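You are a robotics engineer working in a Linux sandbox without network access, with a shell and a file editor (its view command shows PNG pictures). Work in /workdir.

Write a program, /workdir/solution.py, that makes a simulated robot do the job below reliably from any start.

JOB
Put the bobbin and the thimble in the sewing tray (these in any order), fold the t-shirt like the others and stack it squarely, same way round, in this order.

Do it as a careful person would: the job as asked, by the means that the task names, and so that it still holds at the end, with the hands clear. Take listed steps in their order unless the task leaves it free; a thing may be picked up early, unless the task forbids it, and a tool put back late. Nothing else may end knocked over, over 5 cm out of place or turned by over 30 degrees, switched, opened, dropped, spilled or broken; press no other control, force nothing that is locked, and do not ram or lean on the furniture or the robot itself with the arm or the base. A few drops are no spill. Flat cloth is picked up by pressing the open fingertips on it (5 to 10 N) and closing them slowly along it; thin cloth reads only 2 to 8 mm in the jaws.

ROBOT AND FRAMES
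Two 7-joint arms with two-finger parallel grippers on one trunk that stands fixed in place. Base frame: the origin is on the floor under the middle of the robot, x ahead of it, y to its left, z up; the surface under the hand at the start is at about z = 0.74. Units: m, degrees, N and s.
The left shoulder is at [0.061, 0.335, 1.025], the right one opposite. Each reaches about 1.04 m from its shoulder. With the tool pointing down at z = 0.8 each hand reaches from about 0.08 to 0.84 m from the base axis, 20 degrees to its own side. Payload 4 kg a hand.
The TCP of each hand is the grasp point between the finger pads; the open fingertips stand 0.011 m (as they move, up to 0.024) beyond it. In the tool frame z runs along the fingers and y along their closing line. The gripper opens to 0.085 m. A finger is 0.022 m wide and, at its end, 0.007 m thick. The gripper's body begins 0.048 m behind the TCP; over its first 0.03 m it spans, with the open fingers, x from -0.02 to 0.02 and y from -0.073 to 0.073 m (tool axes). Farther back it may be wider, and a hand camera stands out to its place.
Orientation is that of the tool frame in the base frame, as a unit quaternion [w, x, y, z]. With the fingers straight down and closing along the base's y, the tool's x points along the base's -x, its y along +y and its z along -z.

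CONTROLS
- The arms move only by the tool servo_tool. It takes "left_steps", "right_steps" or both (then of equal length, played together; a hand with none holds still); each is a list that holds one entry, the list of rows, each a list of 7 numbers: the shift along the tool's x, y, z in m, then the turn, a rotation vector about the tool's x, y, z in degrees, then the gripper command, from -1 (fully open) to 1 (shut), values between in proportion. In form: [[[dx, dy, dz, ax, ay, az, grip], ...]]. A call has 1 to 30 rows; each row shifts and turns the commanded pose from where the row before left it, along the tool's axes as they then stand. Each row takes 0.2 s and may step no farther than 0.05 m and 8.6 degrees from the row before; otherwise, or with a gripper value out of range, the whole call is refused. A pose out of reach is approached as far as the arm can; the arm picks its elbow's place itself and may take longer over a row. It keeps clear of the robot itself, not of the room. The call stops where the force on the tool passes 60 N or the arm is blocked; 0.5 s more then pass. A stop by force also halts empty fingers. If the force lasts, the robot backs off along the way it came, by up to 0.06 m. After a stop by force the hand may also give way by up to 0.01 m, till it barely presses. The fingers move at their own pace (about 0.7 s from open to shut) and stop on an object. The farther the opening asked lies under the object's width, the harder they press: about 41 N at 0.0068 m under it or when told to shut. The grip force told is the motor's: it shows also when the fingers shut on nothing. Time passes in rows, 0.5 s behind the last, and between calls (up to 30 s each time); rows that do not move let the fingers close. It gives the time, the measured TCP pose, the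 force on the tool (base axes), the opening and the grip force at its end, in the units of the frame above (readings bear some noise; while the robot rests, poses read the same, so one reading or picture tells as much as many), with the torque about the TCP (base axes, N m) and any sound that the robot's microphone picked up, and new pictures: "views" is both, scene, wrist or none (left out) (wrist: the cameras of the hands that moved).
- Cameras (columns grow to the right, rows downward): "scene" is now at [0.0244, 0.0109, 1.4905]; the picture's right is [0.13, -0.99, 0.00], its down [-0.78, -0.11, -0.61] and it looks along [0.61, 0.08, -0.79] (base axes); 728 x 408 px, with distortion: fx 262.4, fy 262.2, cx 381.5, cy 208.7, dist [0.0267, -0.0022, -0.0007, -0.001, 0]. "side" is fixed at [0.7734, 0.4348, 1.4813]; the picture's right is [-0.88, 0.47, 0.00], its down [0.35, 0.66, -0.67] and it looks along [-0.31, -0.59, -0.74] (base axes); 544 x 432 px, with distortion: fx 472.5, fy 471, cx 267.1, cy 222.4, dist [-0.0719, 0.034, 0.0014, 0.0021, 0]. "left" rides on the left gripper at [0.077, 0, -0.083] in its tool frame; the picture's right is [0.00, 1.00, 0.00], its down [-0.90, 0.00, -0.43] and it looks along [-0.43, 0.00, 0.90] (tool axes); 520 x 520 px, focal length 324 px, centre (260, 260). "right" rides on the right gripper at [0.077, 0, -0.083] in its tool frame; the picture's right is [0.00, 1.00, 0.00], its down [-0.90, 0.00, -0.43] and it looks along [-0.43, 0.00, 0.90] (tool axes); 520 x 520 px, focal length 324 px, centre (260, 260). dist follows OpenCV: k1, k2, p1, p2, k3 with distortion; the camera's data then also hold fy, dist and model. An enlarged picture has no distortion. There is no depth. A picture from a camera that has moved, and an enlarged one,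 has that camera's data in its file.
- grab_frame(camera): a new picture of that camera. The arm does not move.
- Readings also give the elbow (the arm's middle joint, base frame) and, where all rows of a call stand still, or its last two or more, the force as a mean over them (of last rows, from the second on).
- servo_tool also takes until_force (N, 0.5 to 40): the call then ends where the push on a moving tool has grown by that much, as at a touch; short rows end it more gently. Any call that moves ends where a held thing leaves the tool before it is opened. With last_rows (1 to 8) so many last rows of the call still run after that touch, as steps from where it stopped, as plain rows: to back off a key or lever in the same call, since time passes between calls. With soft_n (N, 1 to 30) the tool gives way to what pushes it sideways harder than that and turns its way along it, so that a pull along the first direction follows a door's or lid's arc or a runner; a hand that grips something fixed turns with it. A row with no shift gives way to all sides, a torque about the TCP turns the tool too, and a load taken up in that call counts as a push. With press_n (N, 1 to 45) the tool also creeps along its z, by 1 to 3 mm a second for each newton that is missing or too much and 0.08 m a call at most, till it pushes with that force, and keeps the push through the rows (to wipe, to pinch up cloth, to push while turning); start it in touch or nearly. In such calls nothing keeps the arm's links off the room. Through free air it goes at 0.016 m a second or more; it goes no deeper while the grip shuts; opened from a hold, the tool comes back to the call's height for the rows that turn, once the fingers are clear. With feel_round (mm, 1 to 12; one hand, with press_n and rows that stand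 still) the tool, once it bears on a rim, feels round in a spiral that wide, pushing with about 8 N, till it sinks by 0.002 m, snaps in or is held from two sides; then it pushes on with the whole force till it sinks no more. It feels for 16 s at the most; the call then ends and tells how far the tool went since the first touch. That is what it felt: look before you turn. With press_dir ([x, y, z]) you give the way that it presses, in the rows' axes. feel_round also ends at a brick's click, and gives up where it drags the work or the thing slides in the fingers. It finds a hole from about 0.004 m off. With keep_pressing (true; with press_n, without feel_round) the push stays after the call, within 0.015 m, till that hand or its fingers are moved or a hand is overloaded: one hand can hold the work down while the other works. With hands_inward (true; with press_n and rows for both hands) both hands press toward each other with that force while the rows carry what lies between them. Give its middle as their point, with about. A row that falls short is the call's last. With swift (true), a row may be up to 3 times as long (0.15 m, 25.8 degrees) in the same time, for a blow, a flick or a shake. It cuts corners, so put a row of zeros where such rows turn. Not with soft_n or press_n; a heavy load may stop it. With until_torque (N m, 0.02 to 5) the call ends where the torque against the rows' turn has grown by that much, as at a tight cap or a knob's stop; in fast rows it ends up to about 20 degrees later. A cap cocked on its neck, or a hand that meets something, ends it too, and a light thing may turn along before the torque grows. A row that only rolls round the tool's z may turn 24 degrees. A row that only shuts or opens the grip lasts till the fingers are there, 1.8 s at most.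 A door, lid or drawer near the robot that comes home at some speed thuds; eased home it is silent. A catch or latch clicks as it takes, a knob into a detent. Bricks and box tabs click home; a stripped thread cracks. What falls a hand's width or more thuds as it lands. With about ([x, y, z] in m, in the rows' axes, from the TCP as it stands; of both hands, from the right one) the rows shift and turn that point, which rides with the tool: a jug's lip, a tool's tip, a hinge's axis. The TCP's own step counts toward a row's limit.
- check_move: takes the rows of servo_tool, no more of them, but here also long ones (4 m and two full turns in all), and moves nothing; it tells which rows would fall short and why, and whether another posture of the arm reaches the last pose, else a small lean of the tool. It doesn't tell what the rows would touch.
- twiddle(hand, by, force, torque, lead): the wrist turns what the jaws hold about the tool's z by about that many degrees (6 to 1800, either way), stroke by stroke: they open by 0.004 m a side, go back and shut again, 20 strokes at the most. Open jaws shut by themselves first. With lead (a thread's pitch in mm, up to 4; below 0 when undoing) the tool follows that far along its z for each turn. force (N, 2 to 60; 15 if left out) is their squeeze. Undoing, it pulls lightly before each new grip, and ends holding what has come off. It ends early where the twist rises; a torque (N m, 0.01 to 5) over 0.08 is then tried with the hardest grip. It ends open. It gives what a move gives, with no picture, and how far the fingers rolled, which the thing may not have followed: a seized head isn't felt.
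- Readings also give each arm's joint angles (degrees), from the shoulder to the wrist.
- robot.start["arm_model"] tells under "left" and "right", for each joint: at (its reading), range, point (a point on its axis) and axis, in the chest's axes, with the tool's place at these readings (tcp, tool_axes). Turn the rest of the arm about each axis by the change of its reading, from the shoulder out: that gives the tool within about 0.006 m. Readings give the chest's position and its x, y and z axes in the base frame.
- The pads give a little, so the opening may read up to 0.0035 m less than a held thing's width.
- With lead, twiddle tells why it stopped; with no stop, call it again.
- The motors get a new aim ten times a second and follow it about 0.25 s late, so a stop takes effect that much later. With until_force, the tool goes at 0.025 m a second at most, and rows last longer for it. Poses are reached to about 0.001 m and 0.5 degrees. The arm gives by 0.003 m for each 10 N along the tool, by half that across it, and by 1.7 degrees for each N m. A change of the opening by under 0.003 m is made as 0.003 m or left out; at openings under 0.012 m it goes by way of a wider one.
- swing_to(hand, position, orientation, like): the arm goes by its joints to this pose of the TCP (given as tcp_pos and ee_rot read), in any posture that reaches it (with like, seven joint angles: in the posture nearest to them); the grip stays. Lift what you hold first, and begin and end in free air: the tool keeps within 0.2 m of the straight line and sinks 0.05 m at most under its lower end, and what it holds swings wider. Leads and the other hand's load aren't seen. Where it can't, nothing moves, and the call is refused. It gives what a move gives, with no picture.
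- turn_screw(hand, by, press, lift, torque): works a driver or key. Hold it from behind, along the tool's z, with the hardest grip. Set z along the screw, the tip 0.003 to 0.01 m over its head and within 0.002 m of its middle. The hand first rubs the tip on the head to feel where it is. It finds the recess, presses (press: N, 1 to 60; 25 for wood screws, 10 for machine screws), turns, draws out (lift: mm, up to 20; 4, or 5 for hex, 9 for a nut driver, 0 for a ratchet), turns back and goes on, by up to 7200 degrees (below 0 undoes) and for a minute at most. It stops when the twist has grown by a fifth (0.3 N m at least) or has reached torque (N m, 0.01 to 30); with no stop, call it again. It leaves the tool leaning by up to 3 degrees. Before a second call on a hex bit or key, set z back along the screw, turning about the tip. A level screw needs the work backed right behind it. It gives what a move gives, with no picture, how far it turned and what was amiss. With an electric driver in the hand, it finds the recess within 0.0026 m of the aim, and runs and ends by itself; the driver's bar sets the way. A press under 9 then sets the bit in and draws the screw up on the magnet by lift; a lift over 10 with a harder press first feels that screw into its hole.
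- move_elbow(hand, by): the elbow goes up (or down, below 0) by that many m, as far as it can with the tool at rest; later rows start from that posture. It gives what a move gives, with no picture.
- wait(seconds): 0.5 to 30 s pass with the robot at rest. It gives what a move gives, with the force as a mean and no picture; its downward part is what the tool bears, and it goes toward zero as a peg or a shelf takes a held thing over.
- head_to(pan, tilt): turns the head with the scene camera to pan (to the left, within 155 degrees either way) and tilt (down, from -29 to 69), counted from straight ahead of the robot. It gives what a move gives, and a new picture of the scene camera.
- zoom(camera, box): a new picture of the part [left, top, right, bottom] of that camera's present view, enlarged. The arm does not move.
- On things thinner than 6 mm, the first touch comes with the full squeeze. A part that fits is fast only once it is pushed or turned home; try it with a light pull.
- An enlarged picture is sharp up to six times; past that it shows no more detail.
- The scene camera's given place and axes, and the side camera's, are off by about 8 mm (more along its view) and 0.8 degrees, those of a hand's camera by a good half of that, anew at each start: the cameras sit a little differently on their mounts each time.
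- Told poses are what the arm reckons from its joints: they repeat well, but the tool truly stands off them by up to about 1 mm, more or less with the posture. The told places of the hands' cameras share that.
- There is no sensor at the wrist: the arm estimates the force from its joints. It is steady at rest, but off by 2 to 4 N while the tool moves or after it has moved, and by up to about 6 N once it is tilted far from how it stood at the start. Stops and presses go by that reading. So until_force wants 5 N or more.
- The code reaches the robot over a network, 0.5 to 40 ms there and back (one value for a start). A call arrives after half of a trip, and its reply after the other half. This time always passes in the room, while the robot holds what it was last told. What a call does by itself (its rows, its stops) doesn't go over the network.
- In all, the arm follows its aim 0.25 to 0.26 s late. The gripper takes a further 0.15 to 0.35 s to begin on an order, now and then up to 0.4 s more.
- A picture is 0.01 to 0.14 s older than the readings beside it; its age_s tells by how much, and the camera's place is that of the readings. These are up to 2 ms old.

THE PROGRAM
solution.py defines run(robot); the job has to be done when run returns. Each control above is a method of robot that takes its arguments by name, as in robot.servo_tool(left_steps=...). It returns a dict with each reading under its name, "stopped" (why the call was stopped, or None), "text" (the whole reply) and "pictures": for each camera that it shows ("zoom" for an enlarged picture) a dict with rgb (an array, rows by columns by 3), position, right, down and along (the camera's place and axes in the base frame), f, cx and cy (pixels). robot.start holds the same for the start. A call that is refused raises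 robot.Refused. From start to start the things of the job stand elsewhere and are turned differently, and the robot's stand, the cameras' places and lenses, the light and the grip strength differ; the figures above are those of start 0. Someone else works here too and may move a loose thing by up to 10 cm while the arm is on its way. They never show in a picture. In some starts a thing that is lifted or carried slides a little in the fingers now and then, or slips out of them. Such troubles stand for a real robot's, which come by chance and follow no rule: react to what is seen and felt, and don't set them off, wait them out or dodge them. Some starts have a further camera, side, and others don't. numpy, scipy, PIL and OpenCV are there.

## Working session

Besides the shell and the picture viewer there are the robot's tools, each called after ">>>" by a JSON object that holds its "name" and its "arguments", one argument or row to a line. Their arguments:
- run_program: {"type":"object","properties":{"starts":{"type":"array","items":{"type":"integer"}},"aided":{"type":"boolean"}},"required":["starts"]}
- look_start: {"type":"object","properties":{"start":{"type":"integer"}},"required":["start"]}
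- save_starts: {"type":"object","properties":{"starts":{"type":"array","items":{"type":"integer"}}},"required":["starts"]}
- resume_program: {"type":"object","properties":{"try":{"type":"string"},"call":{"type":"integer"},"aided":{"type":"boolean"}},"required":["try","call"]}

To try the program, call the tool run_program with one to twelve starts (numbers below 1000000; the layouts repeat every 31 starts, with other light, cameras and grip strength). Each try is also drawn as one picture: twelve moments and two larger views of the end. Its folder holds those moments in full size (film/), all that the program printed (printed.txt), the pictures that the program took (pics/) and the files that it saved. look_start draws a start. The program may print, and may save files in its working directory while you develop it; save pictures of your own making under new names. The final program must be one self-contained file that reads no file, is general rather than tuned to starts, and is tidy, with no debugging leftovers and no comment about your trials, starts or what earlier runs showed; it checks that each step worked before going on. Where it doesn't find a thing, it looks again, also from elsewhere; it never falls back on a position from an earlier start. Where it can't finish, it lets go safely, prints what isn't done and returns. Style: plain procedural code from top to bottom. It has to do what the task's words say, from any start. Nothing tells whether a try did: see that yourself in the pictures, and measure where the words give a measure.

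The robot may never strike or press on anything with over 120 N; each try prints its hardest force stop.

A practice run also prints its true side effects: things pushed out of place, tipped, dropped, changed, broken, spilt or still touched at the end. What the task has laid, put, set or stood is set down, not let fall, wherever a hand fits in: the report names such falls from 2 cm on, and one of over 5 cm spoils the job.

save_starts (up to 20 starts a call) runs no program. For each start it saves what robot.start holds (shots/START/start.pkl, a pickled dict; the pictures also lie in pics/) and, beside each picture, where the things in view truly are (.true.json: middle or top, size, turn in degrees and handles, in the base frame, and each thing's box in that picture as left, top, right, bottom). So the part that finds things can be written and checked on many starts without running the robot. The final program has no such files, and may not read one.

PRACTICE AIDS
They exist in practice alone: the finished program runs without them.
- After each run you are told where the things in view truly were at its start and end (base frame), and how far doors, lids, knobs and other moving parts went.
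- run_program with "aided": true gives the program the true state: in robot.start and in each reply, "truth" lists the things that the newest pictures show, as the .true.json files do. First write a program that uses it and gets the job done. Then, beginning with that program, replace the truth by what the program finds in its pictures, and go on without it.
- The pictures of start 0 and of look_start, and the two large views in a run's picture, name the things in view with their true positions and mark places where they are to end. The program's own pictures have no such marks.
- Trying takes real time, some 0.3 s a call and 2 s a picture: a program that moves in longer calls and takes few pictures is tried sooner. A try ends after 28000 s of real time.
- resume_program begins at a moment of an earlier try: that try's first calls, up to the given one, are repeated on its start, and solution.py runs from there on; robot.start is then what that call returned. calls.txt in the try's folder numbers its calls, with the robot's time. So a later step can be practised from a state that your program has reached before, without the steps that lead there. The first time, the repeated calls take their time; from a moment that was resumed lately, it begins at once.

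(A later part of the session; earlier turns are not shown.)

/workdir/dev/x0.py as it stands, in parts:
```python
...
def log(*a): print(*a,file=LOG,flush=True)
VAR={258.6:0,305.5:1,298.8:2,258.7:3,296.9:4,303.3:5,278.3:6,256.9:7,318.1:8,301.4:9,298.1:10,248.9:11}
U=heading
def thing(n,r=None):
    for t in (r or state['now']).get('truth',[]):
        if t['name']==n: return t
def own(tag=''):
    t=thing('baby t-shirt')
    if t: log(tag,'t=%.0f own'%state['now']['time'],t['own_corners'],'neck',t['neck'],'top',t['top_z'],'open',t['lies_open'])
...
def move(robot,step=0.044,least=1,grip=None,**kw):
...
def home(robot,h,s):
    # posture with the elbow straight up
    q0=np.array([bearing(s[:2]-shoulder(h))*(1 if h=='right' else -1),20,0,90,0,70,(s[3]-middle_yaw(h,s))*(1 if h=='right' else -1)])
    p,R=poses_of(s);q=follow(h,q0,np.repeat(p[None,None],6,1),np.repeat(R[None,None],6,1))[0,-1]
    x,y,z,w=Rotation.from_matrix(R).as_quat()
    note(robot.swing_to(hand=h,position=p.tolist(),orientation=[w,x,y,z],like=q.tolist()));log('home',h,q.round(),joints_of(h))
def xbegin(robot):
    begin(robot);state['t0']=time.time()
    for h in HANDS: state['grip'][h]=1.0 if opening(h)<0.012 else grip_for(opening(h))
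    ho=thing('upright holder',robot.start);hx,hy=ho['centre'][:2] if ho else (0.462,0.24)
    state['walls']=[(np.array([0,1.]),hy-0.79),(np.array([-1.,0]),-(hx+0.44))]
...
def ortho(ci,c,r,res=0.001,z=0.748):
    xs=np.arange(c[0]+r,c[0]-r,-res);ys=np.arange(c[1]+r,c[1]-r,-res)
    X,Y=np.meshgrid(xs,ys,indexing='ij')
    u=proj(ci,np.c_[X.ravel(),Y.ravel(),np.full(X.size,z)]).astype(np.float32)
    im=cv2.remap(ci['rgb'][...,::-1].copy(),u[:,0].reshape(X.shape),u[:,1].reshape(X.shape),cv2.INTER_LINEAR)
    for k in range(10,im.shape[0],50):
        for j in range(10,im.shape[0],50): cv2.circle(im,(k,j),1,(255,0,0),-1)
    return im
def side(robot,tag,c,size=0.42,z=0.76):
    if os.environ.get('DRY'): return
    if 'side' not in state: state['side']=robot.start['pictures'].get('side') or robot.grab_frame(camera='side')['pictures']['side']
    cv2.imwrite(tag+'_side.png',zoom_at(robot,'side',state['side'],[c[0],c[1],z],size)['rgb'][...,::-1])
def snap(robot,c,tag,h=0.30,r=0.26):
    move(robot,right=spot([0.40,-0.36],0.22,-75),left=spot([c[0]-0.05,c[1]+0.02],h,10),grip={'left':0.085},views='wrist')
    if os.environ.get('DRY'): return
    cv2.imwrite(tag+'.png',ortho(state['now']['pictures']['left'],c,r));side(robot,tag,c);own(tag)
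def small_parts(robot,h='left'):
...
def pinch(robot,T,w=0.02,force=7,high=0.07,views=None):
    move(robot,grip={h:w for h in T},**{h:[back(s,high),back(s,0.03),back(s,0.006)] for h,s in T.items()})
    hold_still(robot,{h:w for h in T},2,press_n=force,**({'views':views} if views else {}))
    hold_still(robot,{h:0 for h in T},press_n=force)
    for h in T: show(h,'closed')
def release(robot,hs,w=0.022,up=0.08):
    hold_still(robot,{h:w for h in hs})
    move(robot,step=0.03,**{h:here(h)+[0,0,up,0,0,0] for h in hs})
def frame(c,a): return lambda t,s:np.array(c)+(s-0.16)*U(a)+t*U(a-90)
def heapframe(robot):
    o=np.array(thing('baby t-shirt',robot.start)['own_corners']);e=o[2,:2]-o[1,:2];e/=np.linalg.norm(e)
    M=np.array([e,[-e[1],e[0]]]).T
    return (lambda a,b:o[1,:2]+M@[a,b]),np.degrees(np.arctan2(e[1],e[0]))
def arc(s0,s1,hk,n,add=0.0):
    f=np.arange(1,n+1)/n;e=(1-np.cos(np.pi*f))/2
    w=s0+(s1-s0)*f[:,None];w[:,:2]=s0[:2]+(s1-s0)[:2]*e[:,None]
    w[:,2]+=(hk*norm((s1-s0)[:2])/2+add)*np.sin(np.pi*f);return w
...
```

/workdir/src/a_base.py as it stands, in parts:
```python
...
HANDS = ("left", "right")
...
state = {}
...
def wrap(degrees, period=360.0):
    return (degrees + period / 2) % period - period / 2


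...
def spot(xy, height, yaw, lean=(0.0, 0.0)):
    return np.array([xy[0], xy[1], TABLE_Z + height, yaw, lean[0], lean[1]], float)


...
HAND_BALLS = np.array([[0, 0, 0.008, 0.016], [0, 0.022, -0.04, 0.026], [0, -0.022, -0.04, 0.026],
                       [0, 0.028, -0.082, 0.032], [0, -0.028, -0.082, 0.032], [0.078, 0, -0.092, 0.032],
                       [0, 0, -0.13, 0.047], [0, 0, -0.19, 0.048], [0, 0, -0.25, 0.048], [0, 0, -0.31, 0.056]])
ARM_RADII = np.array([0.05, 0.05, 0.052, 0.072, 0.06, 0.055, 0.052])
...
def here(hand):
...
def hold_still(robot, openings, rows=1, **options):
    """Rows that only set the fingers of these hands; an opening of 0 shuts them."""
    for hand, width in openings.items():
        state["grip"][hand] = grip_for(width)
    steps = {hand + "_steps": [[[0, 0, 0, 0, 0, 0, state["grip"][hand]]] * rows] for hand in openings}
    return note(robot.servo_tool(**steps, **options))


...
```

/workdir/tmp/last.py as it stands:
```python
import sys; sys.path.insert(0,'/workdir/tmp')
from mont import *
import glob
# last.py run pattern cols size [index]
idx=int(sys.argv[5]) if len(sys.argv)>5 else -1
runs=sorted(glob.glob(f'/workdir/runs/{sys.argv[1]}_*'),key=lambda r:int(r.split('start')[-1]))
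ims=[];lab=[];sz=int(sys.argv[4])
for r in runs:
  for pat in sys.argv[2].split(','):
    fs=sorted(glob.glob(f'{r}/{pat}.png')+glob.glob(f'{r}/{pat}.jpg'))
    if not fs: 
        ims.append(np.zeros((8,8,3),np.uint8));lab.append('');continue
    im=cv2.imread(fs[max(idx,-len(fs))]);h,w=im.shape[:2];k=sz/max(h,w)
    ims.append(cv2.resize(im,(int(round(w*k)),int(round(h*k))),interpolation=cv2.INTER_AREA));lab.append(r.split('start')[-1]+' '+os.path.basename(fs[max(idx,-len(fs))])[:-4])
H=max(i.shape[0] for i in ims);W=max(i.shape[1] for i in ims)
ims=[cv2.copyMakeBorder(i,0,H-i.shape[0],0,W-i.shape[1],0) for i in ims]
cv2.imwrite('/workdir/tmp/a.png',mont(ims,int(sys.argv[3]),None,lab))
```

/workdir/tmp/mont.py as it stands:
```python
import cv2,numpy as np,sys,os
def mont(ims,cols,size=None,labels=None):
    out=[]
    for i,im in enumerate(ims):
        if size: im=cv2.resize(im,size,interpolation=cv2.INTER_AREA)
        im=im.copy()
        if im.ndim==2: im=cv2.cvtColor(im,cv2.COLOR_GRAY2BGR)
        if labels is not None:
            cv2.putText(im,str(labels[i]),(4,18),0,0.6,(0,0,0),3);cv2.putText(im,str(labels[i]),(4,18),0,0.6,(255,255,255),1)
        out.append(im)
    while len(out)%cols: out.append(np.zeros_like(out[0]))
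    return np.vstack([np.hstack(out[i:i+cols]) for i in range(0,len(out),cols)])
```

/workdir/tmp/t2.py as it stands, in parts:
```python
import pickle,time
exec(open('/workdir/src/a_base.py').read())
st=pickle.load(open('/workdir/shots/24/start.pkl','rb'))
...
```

View /workdir/tmp/a.png

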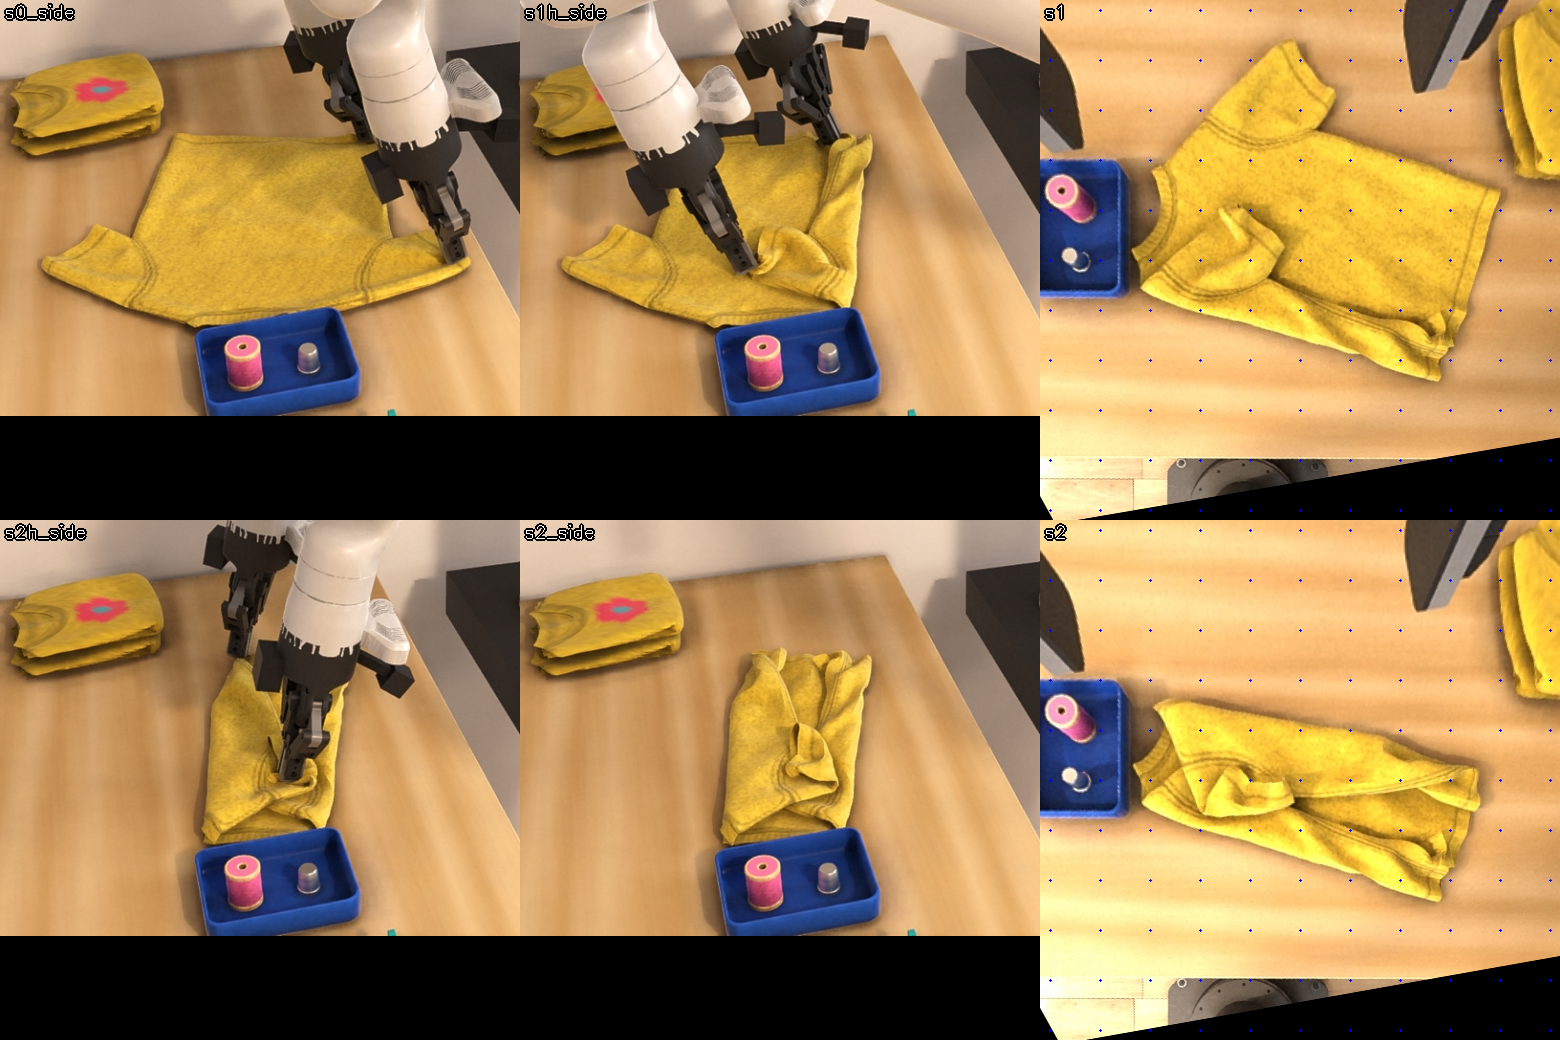

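```bash
cd /workdir && python3 - <<'EOF'
import re
s=open('src/a_base.py').read()
s=s.replace("""[0.078, 0, -0.092, 0.032],
                       [0, 0, -0.13, 0.047],""","""[0.08, 0, -0.095, 0.026],
                       [-0.05, 0, -0.11, 0.027], [0.058, 0, -0.17, 0.032],
                       [0, 0, -0.13, 0.047],""")
open('src/a_base.py','w').write(s)
EOF
cat > dev/e3a.py <<'EOF'
def first_lay(robot,a,c,dr=180,D=0.47):
    H,hy=heapframe(robot)
    home(robot,'right',spot([0.42,-0.33],0.28,-75))
    home(robot,'left',spot([0.45,0.1],0.28,10))
    small_parts(robot)
    yl=hy+13-90;yr=hy-39-90
    pinch(robot,{'left':spot(H(0.168,0.011)+0.010*U(hy-77)+0.006*U(hy+190),0,yl,8*U(yl))})
    move(robot,left=here('left')+[0,0.01,0.02,0,-8,-15],step=0.02)
    pinch(robot,{'right':spot(H(0.002,0.003)+0.006*U(hy-39)+0.010*U(hy-129),0,yr)})
    move(robot,right=spot([0.47,-0.25],0.19,-35),left=spot([0.5,-0.04],0.19,0))
    F=frame(c,a)
    gp={'left':(-0.189,0.240),'right':(-0.109,0.008)};yaws={'left':5,'right':-25}
    ends={h:F(*gp[h]) for h in gp};d=U(dr)
    def at(s): return {h:spot(ends[h]-d*D*(1-s),0.008+0.385*(1-s),yaws[h],[40-55*s,0]) for h in ends}
    move(robot,**at(0));hold_still(robot,{h:0 for h in HANDS},2)
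    move(robot,**{h:[at((i+1)/22)[h] for i in range(22)] for h in ends})
    release(robot,HANDS);snap(robot,c,'s0')
TPL=np.array([(0.119,0),(-0.119,0),(-0.2,0.243),(0.2,0.243)])
def fit(c,a):
    if os.environ.get('DRY'): return c,a,np.array([frame(c,a)(*p) for p in TPL])
    o=np.array(thing('baby t-shirt')['own_corners'])[:,:2]
    A=TPL-TPL.mean(0);B=o-o.mean(0);th=np.degrees(np.arctan2((A[:,0]*B[:,1]-A[:,1]*B[:,0]).sum(),(A*B).sum()))
    a=th+90;c=o.mean(0)+(0.16-TPL[:,1].mean())*U(a);log('fit',c,a,o-np.array([frame(c,a)(*p) for p in TPL]))
    return c,a,o
def side_fold(robot,c,a,o,sg,ts,th,hk,t1,z1,w=0.022,add=0.01):
    F=frame(c,a);tin=-sg*U(a-90)
    tip,cor=(o[2],o[1]) if sg<0 else (o[3],o[0])
    T={'left':spot(tip+0.010*tin,0,a),'right':spot(cor+0.006*tin+0.012*U(a),0,a-180)}
    if sg>0: T['left'][4:6]=12*U(a+180)
    pinch(robot,T,w=w)
    E={'left':spot(F(sg*ts,0.243),z1,T['left'][3],-t1*tin*(1 if sg<0 else 1)+(12*U(a+180) if sg<0 else 0)),'right':spot(F(sg*th,0.012),0.008,T['right'][3],-t1*tin*(0.0 if sg<0 else 1))}
    move(robot,**{h:arc(here(h),E[h],hk,12,add) for h in T})
    side(robot,'h%d'%sg,c)
    release(robot,HANDS,w=0.03)
EOF
cat > dev/e3.py <<'EOF'
def experiment(robot):
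    xbegin(robot)
    v=VAR[robot.start['pictures']['scene']['f']]
    log('variant',v)
    a=80;c=np.array([0.46,-0.14])
    first_lay(robot,a,c)
    c,a,o=fit(c,a);F=frame(c,a)
    ts=[-0.014,-0.014,0.0,0.0,-0.014,-0.025,-0.014,0.01][v]
    th=[0.055,0.045,0.055,0.045,0.045,0.045,0.035,0.055][v]
    hk=[0.45,0.3,0.45,0.3,0.6,0.3,0.45,0.45][v]
    t1=[15,15,15,15,15,15,0,0][v]
    side_fold(robot,c,a,o,-1,ts,th,hk,t1,0.010)
    side_fold(robot,c,a,o,1,ts,th,hk,t1,0.016)
    snap(robot,c,'s2')
    pile=np.array([0.621,-0.421]);pa=5
    mode='AAABADAB'[v]
    h='left' if mode!='B' else 'right'
    neck=F(0,0.305)
    yaw=a-90+(0 if h=='left' else -180)
    if h=='right': move(robot,left=spot([0.4,0.25],0.3,20))
    pinch(robot,{h:spot(F(0,0.300),0.002,yaw,[0,0] if h=='left' else 0*U(a))},w=0.03)
    if mode!='B':
        hk2=[0.6,0.8,0.45,0,0.6,0.6,0.6,0][v];se=[0.01,0.01,0.01,0,0.0,0.02,0.01,0][v]
        move(robot,left=arc(here(h),spot(F(0,se),0.018,yaw,10*U(a+180)),hk2,16))
        side(robot,'h3',c);release(robot,[h],w=0.03);snap(robot,c,'s3')
        move(robot,left=spot([0.4,0.25],0.3,20));h='right'
        sf=0.165
        if mode=='A':
            tl=[0,35,0,0,0,0,20,0][v];w=[0.05,0.04,0.035,0,0.05,0,0.05,0][v]
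            yaw=a-90-180
            pinch(robot,{h:spot(F(0,sf-w*0.25),0.002+w/2*np.sin(np.radians(tl)),yaw,tl*U(a+180))},w=w)
            p0=here(h);yaw2=yaw+wrap(pa-(a+180));L=0.16
            up=[0.2,0.2,0.2,0,0.16,0,0.2,0][v]
            move(robot,right=[p0+[*(0.03*U(a+180)),0.06,0,0,0],spot(p0[:2]+0.11*U(a+180),up,yaw)]);side(robot,'h4',p0[:2]+0.11*U(a+180),0.36,0.85)
            e=pile-0.08*U(pa)
            move(robot,right=spot(e+0.17*U(pa),0.04+0.175,yaw2,15*U(pa)));side(robot,'h5',e+0.17*U(pa),0.36,0.85)
            move(robot,step=0.025,right=[spot(e+0.13*U(pa),0.04+0.13,yaw2,20*U(pa)),spot(e+0.06*U(pa),0.04+0.06,yaw2,25*U(pa)),spot(e,0.04+0.01,yaw2,(10+tl*0.6)*U(pa))])
            release(robot,[h],w=0.04)
        else:
            yaw=a-90-180
            pinch(robot,{h:spot(F(0,0.085),0.012,yaw)},w=0.06,force=10)
            yaw2=yaw+wrap(pa-(a+180))
            move(robot,right=here(h)+[0,0,0.16,0,0,0]);side(robot,'h4',here(h),0.36,0.85)
            move(robot,right=spot(pile,0.18,yaw2));side(robot,'h5',pile,0.36,0.85)
            move(robot,step=0.02,right=spot(pile,0.052,yaw2));release(robot,[h],w=0.06)
    else:
        p0=here(h);yaw2=yaw+wrap(pa-(a+180))
        move(robot,right=[spot(F(0,0.26),0.1,yaw),spot(F(0,0.12),0.26,yaw),spot(F(0,0.03),0.36,yaw)]);side(robot,'h4',F(0,0.03),0.5,0.92)
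        e=pile+0.075*U(pa)
        move(robot,right=spot(e,0.04+0.33,yaw2,25*U(pa)));side(robot,'h5',e,0.5,0.92)
        move(robot,step=0.025,right=[spot(e-0.03*U(pa),0.04+0.28,yaw2,15*U(pa)),spot(e-0.15*U(pa),0.04+0.15,yaw2),spot(e-0.07*U(pa),0.04+0.09,yaw2),spot(e,0.04+0.02,yaw2)])
        release(robot,[h],w=0.03)
    move(robot,right=spot(pile-[0.08,-0.03],0.28,-25),grip={'right':0.085},views='wrist')
    if not os.environ.get('DRY'): cv2.imwrite('s4.png',ortho(state['now']['pictures']['right'],pile,0.16,0.0007,0.79))
    side(robot,'s4',pile,0.3);own('end')
EOF
cat src/a_base.py dev/x0.py dev/e3a.py dev/e3.py > solution.py; python3 tmp/dry.py 24 55 117 179 210 2>&1 | grep -v -E "^closed|^home" | cut -c1-420
```

```text
variant 0
UNSAFE line  [-0.431] {'left': (array([3.9]), np.float64(0.193), array([ 32.,  45., -12.,  43.,   4.,  47., 132.]), array([ 52.,  67.,  -9.,  85.,   9.,  67., 145.]))}
UNSAFE line  [-0.505] {'left': (array([3.6]), np.float64(0.209), array([ 52.,  62., -12.,  39.,   4.,  66., 132.]), array([ 52.,  65., -12.,  43.,   4.,  72., 132.]))}
UNSAFE line  [-0.523] {'left': (array([4.1]), np.float64(0.234), array([ 49.,  38., -11.,  43.,   4.,  74., 116.]), array([ 51.,  57.,  -6.,  50.,   4.,  93., 129.])), 'right': (array([7.7]), np.float64(0.103), array([-11.,   9.,  -7., 109.,   1.,  62., 109.]), array([-11.,   9.,  -7., 109.,   1.,  62., 109.]))}
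end t=86 own [[0.618, -0.208, 0.775], [0.469, -0.236, 0.742], [0.524, -0.078, 0.741], [0.634, -0.188, 0.767]] neck [0.628, -0.203, 0.742] top 0.81 open 0.25
end 86.4 real 0.6251838207244873
variant 1
UNSAFE line  [-0.527] {'left': (array([3.9]), np.float64(0.193), array([ 32.,  44., -12.,  43.,   4.,  48., 132.]), array([ 52.,  67., -10.,  85.,   9.,  70., 145.]))}
UNSAFE line  [-0.601] {'left': (array([3.7]), np.float64(0.209), array([ 52.,  62., -12.,  39.,   4.,  66., 132.]), array([ 52.,  65., -12.,  43.,   4.,  72., 132.]))}
UNSAFE line  [-0.524] {'left': (array([4.1]), np.float64(0.234), array([ 49.,  38., -11.,  43.,   4.,  74., 116.]), array([ 51.,  57.,  -7.,  50.,   4.,  93., 129.])), 'right': (array([7.7]), np.float64(0.103), array([-10.,   9.,  -6., 109.,   1.,  62., 109.]), array([-10.,   9.,  -6., 109.,   1.,  62., 109.]))}
UNSAFE line  [-1.719] {'right': (array([-1.7]), np.float64(-0.017), array([-37.,  32., -23.,  72.,  -1., -10., 102.]), array([-15.,  37.,  -9., 128.,   2.,  55., 115.]))}
UNSAFE line  [-0.694] {'right': (array([-0.7]), np.float64(-0.007), array([-43.,  25., -30., 124.,   0.,  -5., 114.]), array([-39.,  32., -25., 127.,   1.,   6., 115.]))}
end t=87 own [[0.618, -0.208, 0.775], [0.469, -0.237, 0.742], [0.524, -0.078, 0.741], [0.634, -0.188, 0.767]] neck [0.628, -0.203, 0.742] top 0.81 open 0.25
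end 87.4 real 0.6162590980529785
variant 3
end t=78 own [[0.618, -0.208, 0.775], [0.469, -0.237, 0.742], [0.524, -0.078, 0.741], [0.634, -0.188, 0.767]] neck [0.628, -0.203, 0.742] top 0.81 open 0.25
end 78.3 real 0.5645501613616943
variant 5
end t=85 own [[0.618, -0.208, 0.775], [0.469, -0.237, 0.742], [0.524, -0.078, 0.741], [0.634, -0.188, 0.767]] neck [0.628, -0.203, 0.742] top 0.81 open 0.25
end 85.00000000000001 real 0.595517635345459
variant 6
UNSAFE line  [-0.48] {'left': (array([4.7]), np.float64(0.193), array([ 30.,  46., -16.,  43.,   8.,  48., 131.]), array([ 51.,  67., -13.,  85.,  13.,  68., 142.]))}
UNSAFE line  [-0.568] {'left': (array([3.6]), np.float64(0.209), array([ 51.,  63., -16.,  38.,   8.,  66., 131.]), array([ 51.,  65., -16.,  42.,   8.,  72., 131.]))}
UNSAFE line  [-0.524] {'left': (array([4.]), np.float64(0.234), array([ 47.,  38., -15.,  43.,   7.,  74., 114.]), array([ 50.,  58., -11.,  50.,   8.,  93., 127.])), 'right': (array([7.8]), np.float64(0.103), array([-15.,   9., -11., 109.,   2.,  62., 108.]), array([-15.,   9., -11., 109.,   2.,  62., 108.]))}
end t=87 own [[0.618, -0.208, 0.775], [0.469, -0.236, 0.742], [0.524, -0.078, 0.741], [0.634, -0.188, 0.767]] neck [0.628, -0.203, 0.742] top 0.81 open 0.25
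end 86.6 real 0.6033108234405518
```

```bash
cd /workdir && sed -i 's/right=spot(\[0.40,-0.36\],0.22,-75)/right=spot([0.35,-0.38],0.3,-85)/' dev/x0.py && sed -i 's/tl=\[0,35,/tl=[0,28,/' dev/e3.py && cat src/a_base.py dev/x0.py dev/e3a.py dev/e3.py > solution.py; python3 tmp/dry.py 24 55 86 117 148 179 210 241 2>&1 | grep -v -E "^closed|^home|^end" | cut -c1-220
```

```text
variant 0
variant 1
UNSAFE line  [-1.406] {'right': (array([-1.4]), np.float64(-0.014), array([-48.,  26., -56.,  74.,  24.,  22.,  94.]), array([-38.,  34., -39., 116.,  28.,  86., 140.]))}
variant 2
variant 3
variant 4
variant 5
variant 6
UNSAFE line  [-0.355] {'right': (array([-0.4]), np.float64(-0.004), array([-35.,  34., -33.,  71.,  22.,   8.,  83.]), array([-27.,  41., -21., 119.,  30.,  57.,  89.]))}
UNSAFE line  [-0.405] {'right': (array([-0.4]), np.float64(-0.004), array([-44.,  28., -37., 114.,  24.,  13.,  84.]), array([-37.,  33., -27., 118.,  29.,  23.,  88.]))}
UNSAFE line  [-1.524] {'right': (array([-1.5]), np.float64(-0.015), array([-46.,  28., -56.,  74.,  25.,  31.,  93.]), array([-38.,  35., -41., 110.,  28.,  86., 139.]))}
variant 7
```

>>> {"name": "run_program", "arguments": {
  "starts": [24,55,86,117,148,179,210,241],
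  "aided": true
}}

```text
start 24: the program ran to its end; ended at 110 s after 65 calls; force stops 0; side effects: none; picture: runs/016_start24/film.png
truly, at the start (base frame, m): bobbin middle [0.526, -0.02, 0.759], turned 74.0 degrees; tee tray top [0.482, 0.09, 0.744], turned 0.0 degrees; thimble middle [0.277, -0.133, 0.751], turned -174.0 degrees; baby t-shirt middle [0.555, -0.17, 0.763], its own corners (two of the hem, then the upper outer ends) [[0.618, -0.208, 0.775], [0.469, -0.236, 0.742], [0.524, -0.078, 0.741], [0.634, -0.188, 0.767]], the middle of its top edge [0.628, -0.203, 0.742], 25% lying open; sewing tray middle [0.482, 0.09, 0.754], turned 0.0 degrees; reel divider middle [0.443, 0.24, 0.771], turned 0.0 degrees; end cheek middle [0.405, 0.225, 0.771], turned 0.0 degrees; reel divider middle [0.481, 0.24, 0.771], turned 0.0 degrees; end cheek middle [0.519, 0.225, 0.771], turned 0.0 degrees; reel divider middle [0.367, 0.24, 0.771], turned 0.0 degrees; reel divider middle [0.557, 0.24, 0.771], turned 0.0 degrees; upright holder middle [0.462, 0.24, 0.747], turned 0.0 degrees; folded baby t-shirt middle [0.621, -0.421, 0.77], turned -85.0 degrees; folded baby t-shirt middle [0.631, -0.414, 0.75], turned -88.0 degrees
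truly, at the end (base frame, m): bobbin middle [0.511, 0.089, 0.763], turned 71.0 degrees; tee tray top [0.482, 0.09, 0.744], turned 0.0 degrees; thimble middle [0.453, 0.088, 0.755], turned -177.0 degrees; baby t-shirt middle [0.633, -0.406, 0.802], its own corners (two of the hem, then the upper outer ends) [[0.709, -0.326, 0.764], [0.589, -0.418, 0.787], [0.689, -0.455, 0.786], [0.624, -0.376, 0.783]], the middle of its top edge [0.682, -0.385, 0.809], 26% lying open; folded baby t-shirt middle [0.621, -0.421, 0.77], turned -85.0 degrees; end cheek middle [0.405, 0.225, 0.771], turned 0.0 degrees; reel divider middle [0.367, 0.24, 0.771], turned 0.0 degrees; reel divider middle [0.443, 0.24, 0.771], turned 0.0 degrees; reel divider middle [0.481, 0.24, 0.771], turned 0.0 degrees; folded baby t-shirt middle [0.631, -0.414, 0.75], turned -88.0 degrees; end cheek middle [0.519, 0.225, 0.771], turned 0.0 degrees; upright holder middle [0.462, 0.24, 0.747], turned 0.0 degrees; reel divider middle [0.557, 0.24, 0.771], turned 0.0 degrees; rod knob middle [0.367, 0.425, 0.759], turned -180.0 degrees; guide bar middle [0.336, 0.425, 0.764], turned -180.0 degrees; sewing tray middle [0.482, 0.09, 0.754], turned 0.0 degrees

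start 55: the program ran to its end; ended at 121 s after 65 calls; force stops 0; side effects: none; picture: runs/016_start55/film.png
truly, at the start (base frame, m): bobbin middle [0.526, -0.02, 0.759], turned 74.0 degrees; tee tray top [0.482, 0.09, 0.744], turned 0.0 degrees; thimble middle [0.277, -0.133, 0.751], turned -174.0 degrees; baby t-shirt middle [0.555, -0.17, 0.763], its own corners (two of the hem, then the upper outer ends) [[0.618, -0.208, 0.775], [0.469, -0.237, 0.742], [0.524, -0.078, 0.741], [0.634, -0.188, 0.767]], the middle of its top edge [0.628, -0.203, 0.742], 25% lying open; sewing tray middle [0.482, 0.09, 0.754], turned 0.0 degrees; folded baby t-shirt middle [0.621, -0.421, 0.77], turned -85.0 degrees; reel divider middle [0.443, 0.24, 0.771], turned 0.0 degrees; end cheek middle [0.405, 0.225, 0.771], turned 0.0 degrees; reel divider middle [0.481, 0.24, 0.771], turned 0.0 degrees; end cheek middle [0.519, 0.225, 0.771], turned 0.0 degrees; folded baby t-shirt middle [0.631, -0.414, 0.75], turned -88.0 degrees; reel divider middle [0.367, 0.24, 0.771], turned 0.0 degrees; reel divider middle [0.557, 0.24, 0.771], turned 0.0 degrees; upright holder middle [0.462, 0.24, 0.747], turned 0.0 degrees
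truly, at the end (base frame, m): bobbin middle [0.51, 0.09, 0.763], turned 71.0 degrees; tee tray top [0.482, 0.09, 0.744], turned 0.0 degrees; thimble middle [0.456, 0.09, 0.755], turned -177.0 degrees; baby t-shirt middle [0.634, -0.413, 0.801], its own corners (two of the hem, then the upper outer ends) [[0.635, -0.322, 0.762], [0.635, -0.342, 0.784], [0.661, -0.47, 0.787], [0.687, -0.33, 0.808]], the middle of its top edge [0.697, -0.436, 0.796], 27% lying open; folded baby t-shirt middle [0.621, -0.421, 0.77], turned -85.0 degrees; end cheek middle [0.405, 0.225, 0.771], turned 0.0 degrees; reel divider middle [0.367, 0.24, 0.771], turned 0.0 degrees; reel divider middle [0.443, 0.24, 0.771], turned 0.0 degrees; folded baby t-shirt middle [0.631, -0.414, 0.75], turned -88.0 degrees; reel divider middle [0.481, 0.24, 0.771], turned 0.0 degrees; end cheek middle [0.519, 0.225, 0.771], turned 0.0 degrees; upright holder middle [0.462, 0.24, 0.747], turned 0.0 degrees; reel divider middle [0.557, 0.24, 0.771], turned 0.0 degrees; rod knob middle [0.368, 0.425, 0.759], turned -180.0 degrees; guide bar middle [0.336, 0.425, 0.764], turned -180.0 degrees; sewing tray middle [0.482, 0.09, 0.754], turned 0.0 degrees

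start 86: the program ran to its end; ended at 129 s after 65 calls; force stops 0; side effects: none; picture: runs/016_start86/film.png
truly, at the start (base frame, m): bobbin middle [0.526, -0.02, 0.759], turned 74.0 degrees; tee tray top [0.482, 0.09, 0.744], turned 0.0 degrees; thimble middle [0.277, -0.133, 0.751], turned -174.0 degrees; baby t-shirt middle [0.555, -0.17, 0.763], its own corners (two of the hem, then the upper outer ends) [[0.618, -0.208, 0.775], [0.469, -0.237, 0.742], [0.524, -0.078, 0.741], [0.634, -0.188, 0.767]], the middle of its top edge [0.628, -0.203, 0.742], 25% lying open; sewing tray middle [0.482, 0.09, 0.754], turned 0.0 degrees; end cheek middle [0.519, 0.225, 0.771], turned 0.0 degrees; reel divider middle [0.557, 0.24, 0.771], turned 0.0 degrees; reel divider middle [0.481, 0.24, 0.771], turned 0.0 degrees; reel divider middle [0.443, 0.24, 0.771], turned 0.0 degrees; end cheek middle [0.405, 0.225, 0.771], turned 0.0 degrees; upright holder middle [0.462, 0.24, 0.747], turned 0.0 degrees; reel divider middle [0.367, 0.24, 0.771], turned 0.0 degrees; folded baby t-shirt middle [0.621, -0.421, 0.77], turned -85.0 degrees; folded baby t-shirt middle [0.631, -0.414, 0.75], turned -88.0 degrees; dispenser board middle [0.531, 0.425, 0.75], turned -90.0 degrees; dispenser leaflet middle [0.761, 0.425, 0.873], turned -90.0 degrees
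truly, at the end (base frame, m): bobbin middle [0.509, 0.09, 0.763], turned 71.0 degrees; tee tray top [0.482, 0.09, 0.744], turned 0.0 degrees; thimble middle [0.454, 0.091, 0.755], turned -177.0 degrees; baby t-shirt middle [0.625, -0.419, 0.797], its own corners (two of the hem, then the upper outer ends) [[0.683, -0.368, 0.782], [0.708, -0.453, 0.794], [0.632, -0.48, 0.781], [0.697, -0.314, 0.753]], the middle of its top edge [0.64, -0.431, 0.782], 29% lying open; folded baby t-shirt middle [0.621, -0.421, 0.77], turned -85.0 degrees; end cheek middle [0.405, 0.225, 0.771], turned 0.0 degrees; reel divider middle [0.367, 0.24, 0.771], turned 0.0 degrees; reel divider middle [0.443, 0.24, 0.771], turned 0.0 degrees; folded baby t-shirt middle [0.631, -0.414, 0.75], turned -88.0 degrees; reel divider middle [0.481, 0.24, 0.771], turned 0.0 degrees; end cheek middle [0.519, 0.225, 0.771], turned 0.0 degrees; upright holder middle [0.462, 0.24, 0.747], turned 0.0 degrees; reel divider middle [0.557, 0.24, 0.771], turned 0.0 degrees; rod knob middle [0.368, 0.425, 0.759], turned -180.0 degrees; guide bar middle [0.336, 0.425, 0.764], turned -180.0 degrees; sewing tray middle [0.482, 0.09, 0.754], turned 0.0 degrees

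start 117: the program ran to its end; ended at 114 s after 56 calls; force stops 0; side effects: none; picture: runs/016_start117/film.png
truly, at the start (base frame, m): bobbin middle [0.526, -0.02, 0.759], turned 74.0 degrees; tee tray top [0.482, 0.09, 0.744], turned 0.0 degrees; thimble middle [0.277, -0.133, 0.751], turned -174.0 degrees; baby t-shirt middle [0.555, -0.17, 0.763], its own corners (two of the hem, then the upper outer ends) [[0.618, -0.208, 0.775], [0.469, -0.237, 0.742], [0.524, -0.078, 0.741], [0.634, -0.188, 0.767]], the middle of its top edge [0.628, -0.203, 0.742], 25% lying open; folded baby t-shirt middle [0.621, -0.421, 0.77], turned -85.0 degrees; folded baby t-shirt middle [0.631, -0.414, 0.75], turned -88.0 degrees; sewing tray middle [0.482, 0.09, 0.754], turned 0.0 degrees; reel divider middle [0.443, 0.24, 0.771], turned 0.0 degrees; end cheek middle [0.405, 0.225, 0.771], turned 0.0 degrees; reel divider middle [0.481, 0.24, 0.771], turned 0.0 degrees; end cheek middle [0.519, 0.225, 0.771], turned 0.0 degrees; reel divider middle [0.367, 0.24, 0.771], turned 0.0 degrees; reel divider middle [0.557, 0.24, 0.771], turned 0.0 degrees; upright holder middle [0.462, 0.24, 0.747], turned 0.0 degrees
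truly, at the end (base frame, m): bobbin middle [0.51, 0.089, 0.763], turned 72.0 degrees; tee tray top [0.482, 0.09, 0.744], turned 0.0 degrees; thimble middle [0.456, 0.09, 0.755], turned -177.0 degrees; baby t-shirt middle [0.647, -0.405, 0.798], its own corners (two of the hem, then the upper outer ends) [[0.7, -0.333, 0.745], [0.673, -0.358, 0.781], [0.59, -0.492, 0.783], [0.587, -0.431, 0.781]], the middle of its top edge [0.679, -0.409, 0.823], 24% lying open; folded baby t-shirt middle [0.621, -0.421, 0.77], turned -85.0 degrees; end cheek middle [0.405, 0.225, 0.771], turned 0.0 degrees; reel divider middle [0.367, 0.24, 0.771], turned 0.0 degrees; reel divider middle [0.443, 0.24, 0.771], turned 0.0 degrees; reel divider middle [0.481, 0.24, 0.771], turned 0.0 degrees; folded baby t-shirt middle [0.631, -0.414, 0.75], turned -88.0 degrees; end cheek middle [0.519, 0.225, 0.771], turned 0.0 degrees; upright holder middle [0.462, 0.24, 0.747], turned 0.0 degrees; reel divider middle [0.557, 0.24, 0.771], turned 0.0 degrees; guide bar middle [0.336, 0.425, 0.764], turned -180.0 degrees; rod knob middle [0.368, 0.425, 0.759], turned -180.0 degrees; sewing tray middle [0.482, 0.09, 0.754], turned 0.0 degrees

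start 148: the program ran to its end; ended at 114 s after 65 calls; force stops 0; side effects: none; picture: runs/016_start148/film.png
truly, at the start (base frame, m): bobbin middle [0.526, -0.02, 0.759], turned 74.0 degrees; tee tray top [0.482, 0.09, 0.744], turned 0.0 degrees; thimble middle [0.277, -0.133, 0.751], turned -174.0 degrees; baby t-shirt middle [0.555, -0.17, 0.763], its own corners (two of the hem, then the upper outer ends) [[0.618, -0.208, 0.775], [0.469, -0.236, 0.742], [0.524, -0.078, 0.741], [0.634, -0.188, 0.767]], the middle of its top edge [0.628, -0.203, 0.742], 25% lying open; folded baby t-shirt middle [0.621, -0.421, 0.77], turned -85.0 degrees; sewing tray middle [0.482, 0.09, 0.754], turned 0.0 degrees; folded baby t-shirt middle [0.631, -0.414, 0.75], turned -88.0 degrees; reel divider middle [0.443, 0.24, 0.771], turned 0.0 degrees; end cheek middle [0.405, 0.225, 0.771], turned 0.0 degrees; reel divider middle [0.481, 0.24, 0.771], turned 0.0 degrees; end cheek middle [0.519, 0.225, 0.771], turned 0.0 degrees; reel divider middle [0.367, 0.24, 0.771], turned 0.0 degrees; reel divider middle [0.557, 0.24, 0.771], turned 0.0 degrees; upright holder middle [0.462, 0.24, 0.747], turned 0.0 degrees
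truly, at the end (base frame, m): bobbin middle [0.509, 0.09, 0.763], turned 72.0 degrees; tee tray top [0.482, 0.09, 0.744], turned 0.0 degrees; thimble middle [0.453, 0.09, 0.755], turned -180.0 degrees; baby t-shirt middle [0.619, -0.418, 0.794], its own corners (two of the hem, then the upper outer ends) [[0.688, -0.355, 0.782], [0.708, -0.484, 0.791], [0.714, -0.472, 0.777], [0.657, -0.301, 0.743]], the middle of its top edge [0.666, -0.418, 0.813], 33% lying open; folded baby t-shirt middle [0.621, -0.421, 0.77], turned -85.0 degrees; end cheek middle [0.405, 0.225, 0.771], turned 0.0 degrees; reel divider middle [0.367, 0.24, 0.771], turned 0.0 degrees; reel divider middle [0.443, 0.24, 0.771], turned 0.0 degrees; folded baby t-shirt middle [0.631, -0.414, 0.75], turned -88.0 degrees; reel divider middle [0.481, 0.24, 0.771], turned 0.0 degrees; end cheek middle [0.519, 0.225, 0.771], turned 0.0 degrees; upright holder middle [0.462, 0.24, 0.747], turned 0.0 degrees; reel divider middle [0.557, 0.24, 0.771], turned 0.0 degrees; rod knob middle [0.367, 0.425, 0.759], turned -180.0 degrees; guide bar middle [0.336, 0.425, 0.764], turned -180.0 degrees; sewing tray middle [0.482, 0.09, 0.754], turned 0.0 degrees

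start 179: the program ran to its end; ended at 113 s after 65 calls; force stops 0; side effects: none; picture: runs/016_start179/film.png
truly, at the start (base frame, m): bobbin middle [0.526, -0.02, 0.759], turned 74.0 degrees; tee tray top [0.482, 0.09, 0.744], turned 0.0 degrees; thimble middle [0.277, -0.133, 0.751], turned -174.0 degrees; baby t-shirt middle [0.555, -0.17, 0.763], its own corners (two of the hem, then the upper outer ends) [[0.618, -0.208, 0.775], [0.469, -0.237, 0.742], [0.524, -0.078, 0.741], [0.634, -0.188, 0.767]], the middle of its top edge [0.628, -0.203, 0.742], 25% lying open; sewing tray middle [0.482, 0.09, 0.754], turned 0.0 degrees; reel divider middle [0.443, 0.24, 0.771], turned 0.0 degrees; end cheek middle [0.405, 0.225, 0.771], turned 0.0 degrees; reel divider middle [0.481, 0.24, 0.771], turned 0.0 degrees; end cheek middle [0.519, 0.225, 0.771], turned 0.0 degrees; reel divider middle [0.367, 0.24, 0.771], turned 0.0 degrees; reel divider middle [0.557, 0.24, 0.771], turned 0.0 degrees; upright holder middle [0.462, 0.24, 0.747], turned 0.0 degrees; folded baby t-shirt middle [0.621, -0.421, 0.77], turned -85.0 degrees; folded baby t-shirt middle [0.631, -0.414, 0.75], turned -88.0 degrees
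truly, at the end (base frame, m): bobbin middle [0.507, 0.089, 0.763], turned 72.0 degrees; tee tray top [0.482, 0.09, 0.744], turned 0.0 degrees; thimble middle [0.454, 0.091, 0.755], turned -177.0 degrees; baby t-shirt middle [0.578, -0.393, 0.787], its own corners (two of the hem, then the upper outer ends) [[0.534, -0.364, 0.746], [0.491, -0.396, 0.751], [0.616, -0.394, 0.801], [0.598, -0.292, 0.752]], the middle of its top edge [0.656, -0.414, 0.789], 30% lying open; folded baby t-shirt middle [0.621, -0.421, 0.77], turned -85.0 degrees; end cheek middle [0.405, 0.225, 0.771], turned 0.0 degrees; reel divider middle [0.367, 0.24, 0.771], turned 0.0 degrees; reel divider middle [0.443, 0.24, 0.771], turned 0.0 degrees; folded baby t-shirt middle [0.631, -0.414, 0.75], turned -88.0 degrees; reel divider middle [0.481, 0.24, 0.771], turned 0.0 degrees; end cheek middle [0.519, 0.225, 0.771], turned 0.0 degrees; upright holder middle [0.462, 0.24, 0.747], turned 0.0 degrees; reel divider middle [0.557, 0.24, 0.771], turned 0.0 degrees; rod knob middle [0.368, 0.425, 0.759], turned -180.0 degrees; guide bar middle [0.336, 0.425, 0.764], turned -180.0 degrees; sewing tray middle [0.482, 0.09, 0.754], turned 0.0 degrees

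start 210: the program ran to its end; ended at 119 s after 65 calls; force stops 0; side effects: none; picture: runs/016_start210/film.png
truly, at the start (base frame, m): bobbin middle [0.526, -0.02, 0.759], turned 74.0 degrees; tee tray top [0.482, 0.09, 0.744], turned 0.0 degrees; thimble middle [0.277, -0.133, 0.751], turned -174.0 degrees; baby t-shirt middle [0.555, -0.17, 0.763], its own corners (two of the hem, then the upper outer ends) [[0.618, -0.208, 0.775], [0.469, -0.236, 0.742], [0.524, -0.078, 0.741], [0.634, -0.188, 0.767]], the middle of its top edge [0.628, -0.203, 0.742], 25% lying open; sewing tray middle [0.482, 0.09, 0.754], turned 0.0 degrees; end cheek middle [0.519, 0.225, 0.771], turned 0.0 degrees; reel divider middle [0.557, 0.24, 0.771], turned 0.0 degrees; reel divider middle [0.481, 0.24, 0.771], turned 0.0 degrees; reel divider middle [0.443, 0.24, 0.771], turned 0.0 degrees; end cheek middle [0.405, 0.225, 0.771], turned 0.0 degrees; upright holder middle [0.462, 0.24, 0.747], turned 0.0 degrees; folded baby t-shirt middle [0.621, -0.421, 0.77], turned -85.0 degrees; folded baby t-shirt middle [0.631, -0.414, 0.75], turned -88.0 degrees; reel divider middle [0.367, 0.24, 0.771], turned 0.0 degrees; dispenser board middle [0.531, 0.425, 0.75], turned -90.0 degrees; dispenser leaflet middle [0.761, 0.425, 0.873], turned -90.0 degrees
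truly, at the end (base frame, m): bobbin middle [0.509, 0.089, 0.763], turned 71.0 degrees; tee tray top [0.482, 0.09, 0.744], turned 0.0 degrees; thimble middle [0.454, 0.09, 0.755], turned -176.0 degrees; baby t-shirt middle [0.627, -0.409, 0.799], its own corners (two of the hem, then the upper outer ends) [[0.676, -0.34, 0.781], [0.661, -0.466, 0.785], [0.647, -0.441, 0.785], [0.698, -0.326, 0.772]], the middle of its top edge [0.652, -0.395, 0.822], 28% lying open; folded baby t-shirt middle [0.621, -0.421, 0.77], turned -85.0 degrees; end cheek middle [0.405, 0.225, 0.771], turned 0.0 degrees; reel divider middle [0.367, 0.24, 0.771], turned 0.0 degrees; reel divider middle [0.443, 0.24, 0.771], turned 0.0 degrees; folded baby t-shirt middle [0.631, -0.414, 0.75], turned -88.0 degrees; reel divider middle [0.481, 0.24, 0.771], turned 0.0 degrees; end cheek middle [0.519, 0.225, 0.771], turned 0.0 degrees; upright holder middle [0.462, 0.24, 0.747], turned 0.0 degrees; reel divider middle [0.557, 0.24, 0.771], turned 0.0 degrees; rod knob middle [0.367, 0.425, 0.759], turned -180.0 degrees; guide bar middle [0.336, 0.425, 0.764], turned -180.0 degrees; sewing tray middle [0.482, 0.09, 0.754], turned 0.0 degrees

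start 241: the program ran to its end; ended at 107 s after 56 calls; force stops 0; side effects: none; picture: runs/016_start241/film.png
truly, at the start (base frame, m): bobbin middle [0.526, -0.02, 0.759], turned 74.0 degrees; tee tray top [0.482, 0.09, 0.744], turned 0.0 degrees; thimble middle [0.277, -0.133, 0.751], turned -174.0 degrees; baby t-shirt middle [0.555, -0.17, 0.763], its own corners (two of the hem, then the upper outer ends) [[0.618, -0.208, 0.775], [0.469, -0.236, 0.742], [0.524, -0.078, 0.741], [0.634, -0.188, 0.767]], the middle of its top edge [0.628, -0.203, 0.742], 25% lying open; folded baby t-shirt middle [0.621, -0.421, 0.77], turned -85.0 degrees; folded baby t-shirt middle [0.631, -0.414, 0.75], turned -88.0 degrees; sewing tray middle [0.482, 0.09, 0.754], turned 0.0 degrees; reel divider middle [0.443, 0.24, 0.771], turned 0.0 degrees; end cheek middle [0.405, 0.225, 0.771], turned 0.0 degrees; reel divider middle [0.481, 0.24, 0.771], turned 0.0 degrees; end cheek middle [0.519, 0.225, 0.771], turned 0.0 degrees; reel divider middle [0.367, 0.24, 0.771], turned 0.0 degrees; reel divider middle [0.557, 0.24, 0.771], turned 0.0 degrees; upright holder middle [0.462, 0.24, 0.747], turned 0.0 degrees
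truly, at the end (base frame, m): bobbin middle [0.515, 0.091, 0.763], turned 71.0 degrees; tee tray top [0.482, 0.09, 0.744], turned 0.0 degrees; thimble middle [0.454, 0.089, 0.755], turned -176.0 degrees; baby t-shirt middle [0.466, -0.146, 0.747], its own corners (two of the hem, then the upper outer ends) [[0.485, -0.315, 0.759], [0.382, -0.297, 0.755], [0.461, -0.078, 0.766], [0.492, -0.071, 0.753]], the middle of its top edge [0.498, 0.002, 0.742], 64% lying open; folded baby t-shirt middle [0.621, -0.421, 0.77], turned -85.0 degrees; end cheek middle [0.405, 0.225, 0.771], turned 0.0 degrees; reel divider middle [0.367, 0.24, 0.771], turned 0.0 degrees; reel divider middle [0.443, 0.24, 0.771], turned 0.0 degrees; folded baby t-shirt middle [0.631, -0.414, 0.75], turned -88.0 degrees; reel divider middle [0.481, 0.24, 0.771], turned 0.0 degrees; end cheek middle [0.519, 0.225, 0.771], turned 0.0 degrees; upright holder middle [0.462, 0.24, 0.747], turned 0.0 degrees; reel divider middle [0.557, 0.24, 0.771], turned 0.0 degrees; rod knob middle [0.367, 0.425, 0.759], turned -180.0 degrees; guide bar middle [0.336, 0.425, 0.764], turned -180.0 degrees; sewing tray middle [0.482, 0.09, 0.754], turned 0.0 degrees
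```

```bash
cd /workdir; grep -h -E "STOP|differ|Trace" runs/016_*/log.txt | cut -c1-200; python3 tmp/last.py 016 's0,s2,s3,s4_side' 8 250
```

```text
JOINTS differ right [ 43.7  48.8  10.9  86.3 -11.2  45.9 -42.2] [ 35.  49.  -3.  86.   3.  45. -53.]
STOP stopped in row 8 (left hand): the held thing left the tool; the commanded pose is now the measured one
JOINTS differ left [38.  45.4 -4.4 80.1 -7.9 59.9 68.5] [ 32.  62.  -5.  58. -12.  71.  76.]
JOINTS differ right [ 40.1  48.    8.2  91.4   9.6  55.9 -52.1] [ 31.  48.  -7.  91.  22.  58. -62.]
JOINTS differ right [ 41.4  48.7   8.6  86.   -9.   46.  -43.3] [ 31.  49.  -9.  86.  10.  46. -58.]
JOINTS differ right [ 47.   53.2  17.2  84.3   5.   65.1 -51. ] [ 37.  53.  -1.  84.  19.  67. -63.]
```

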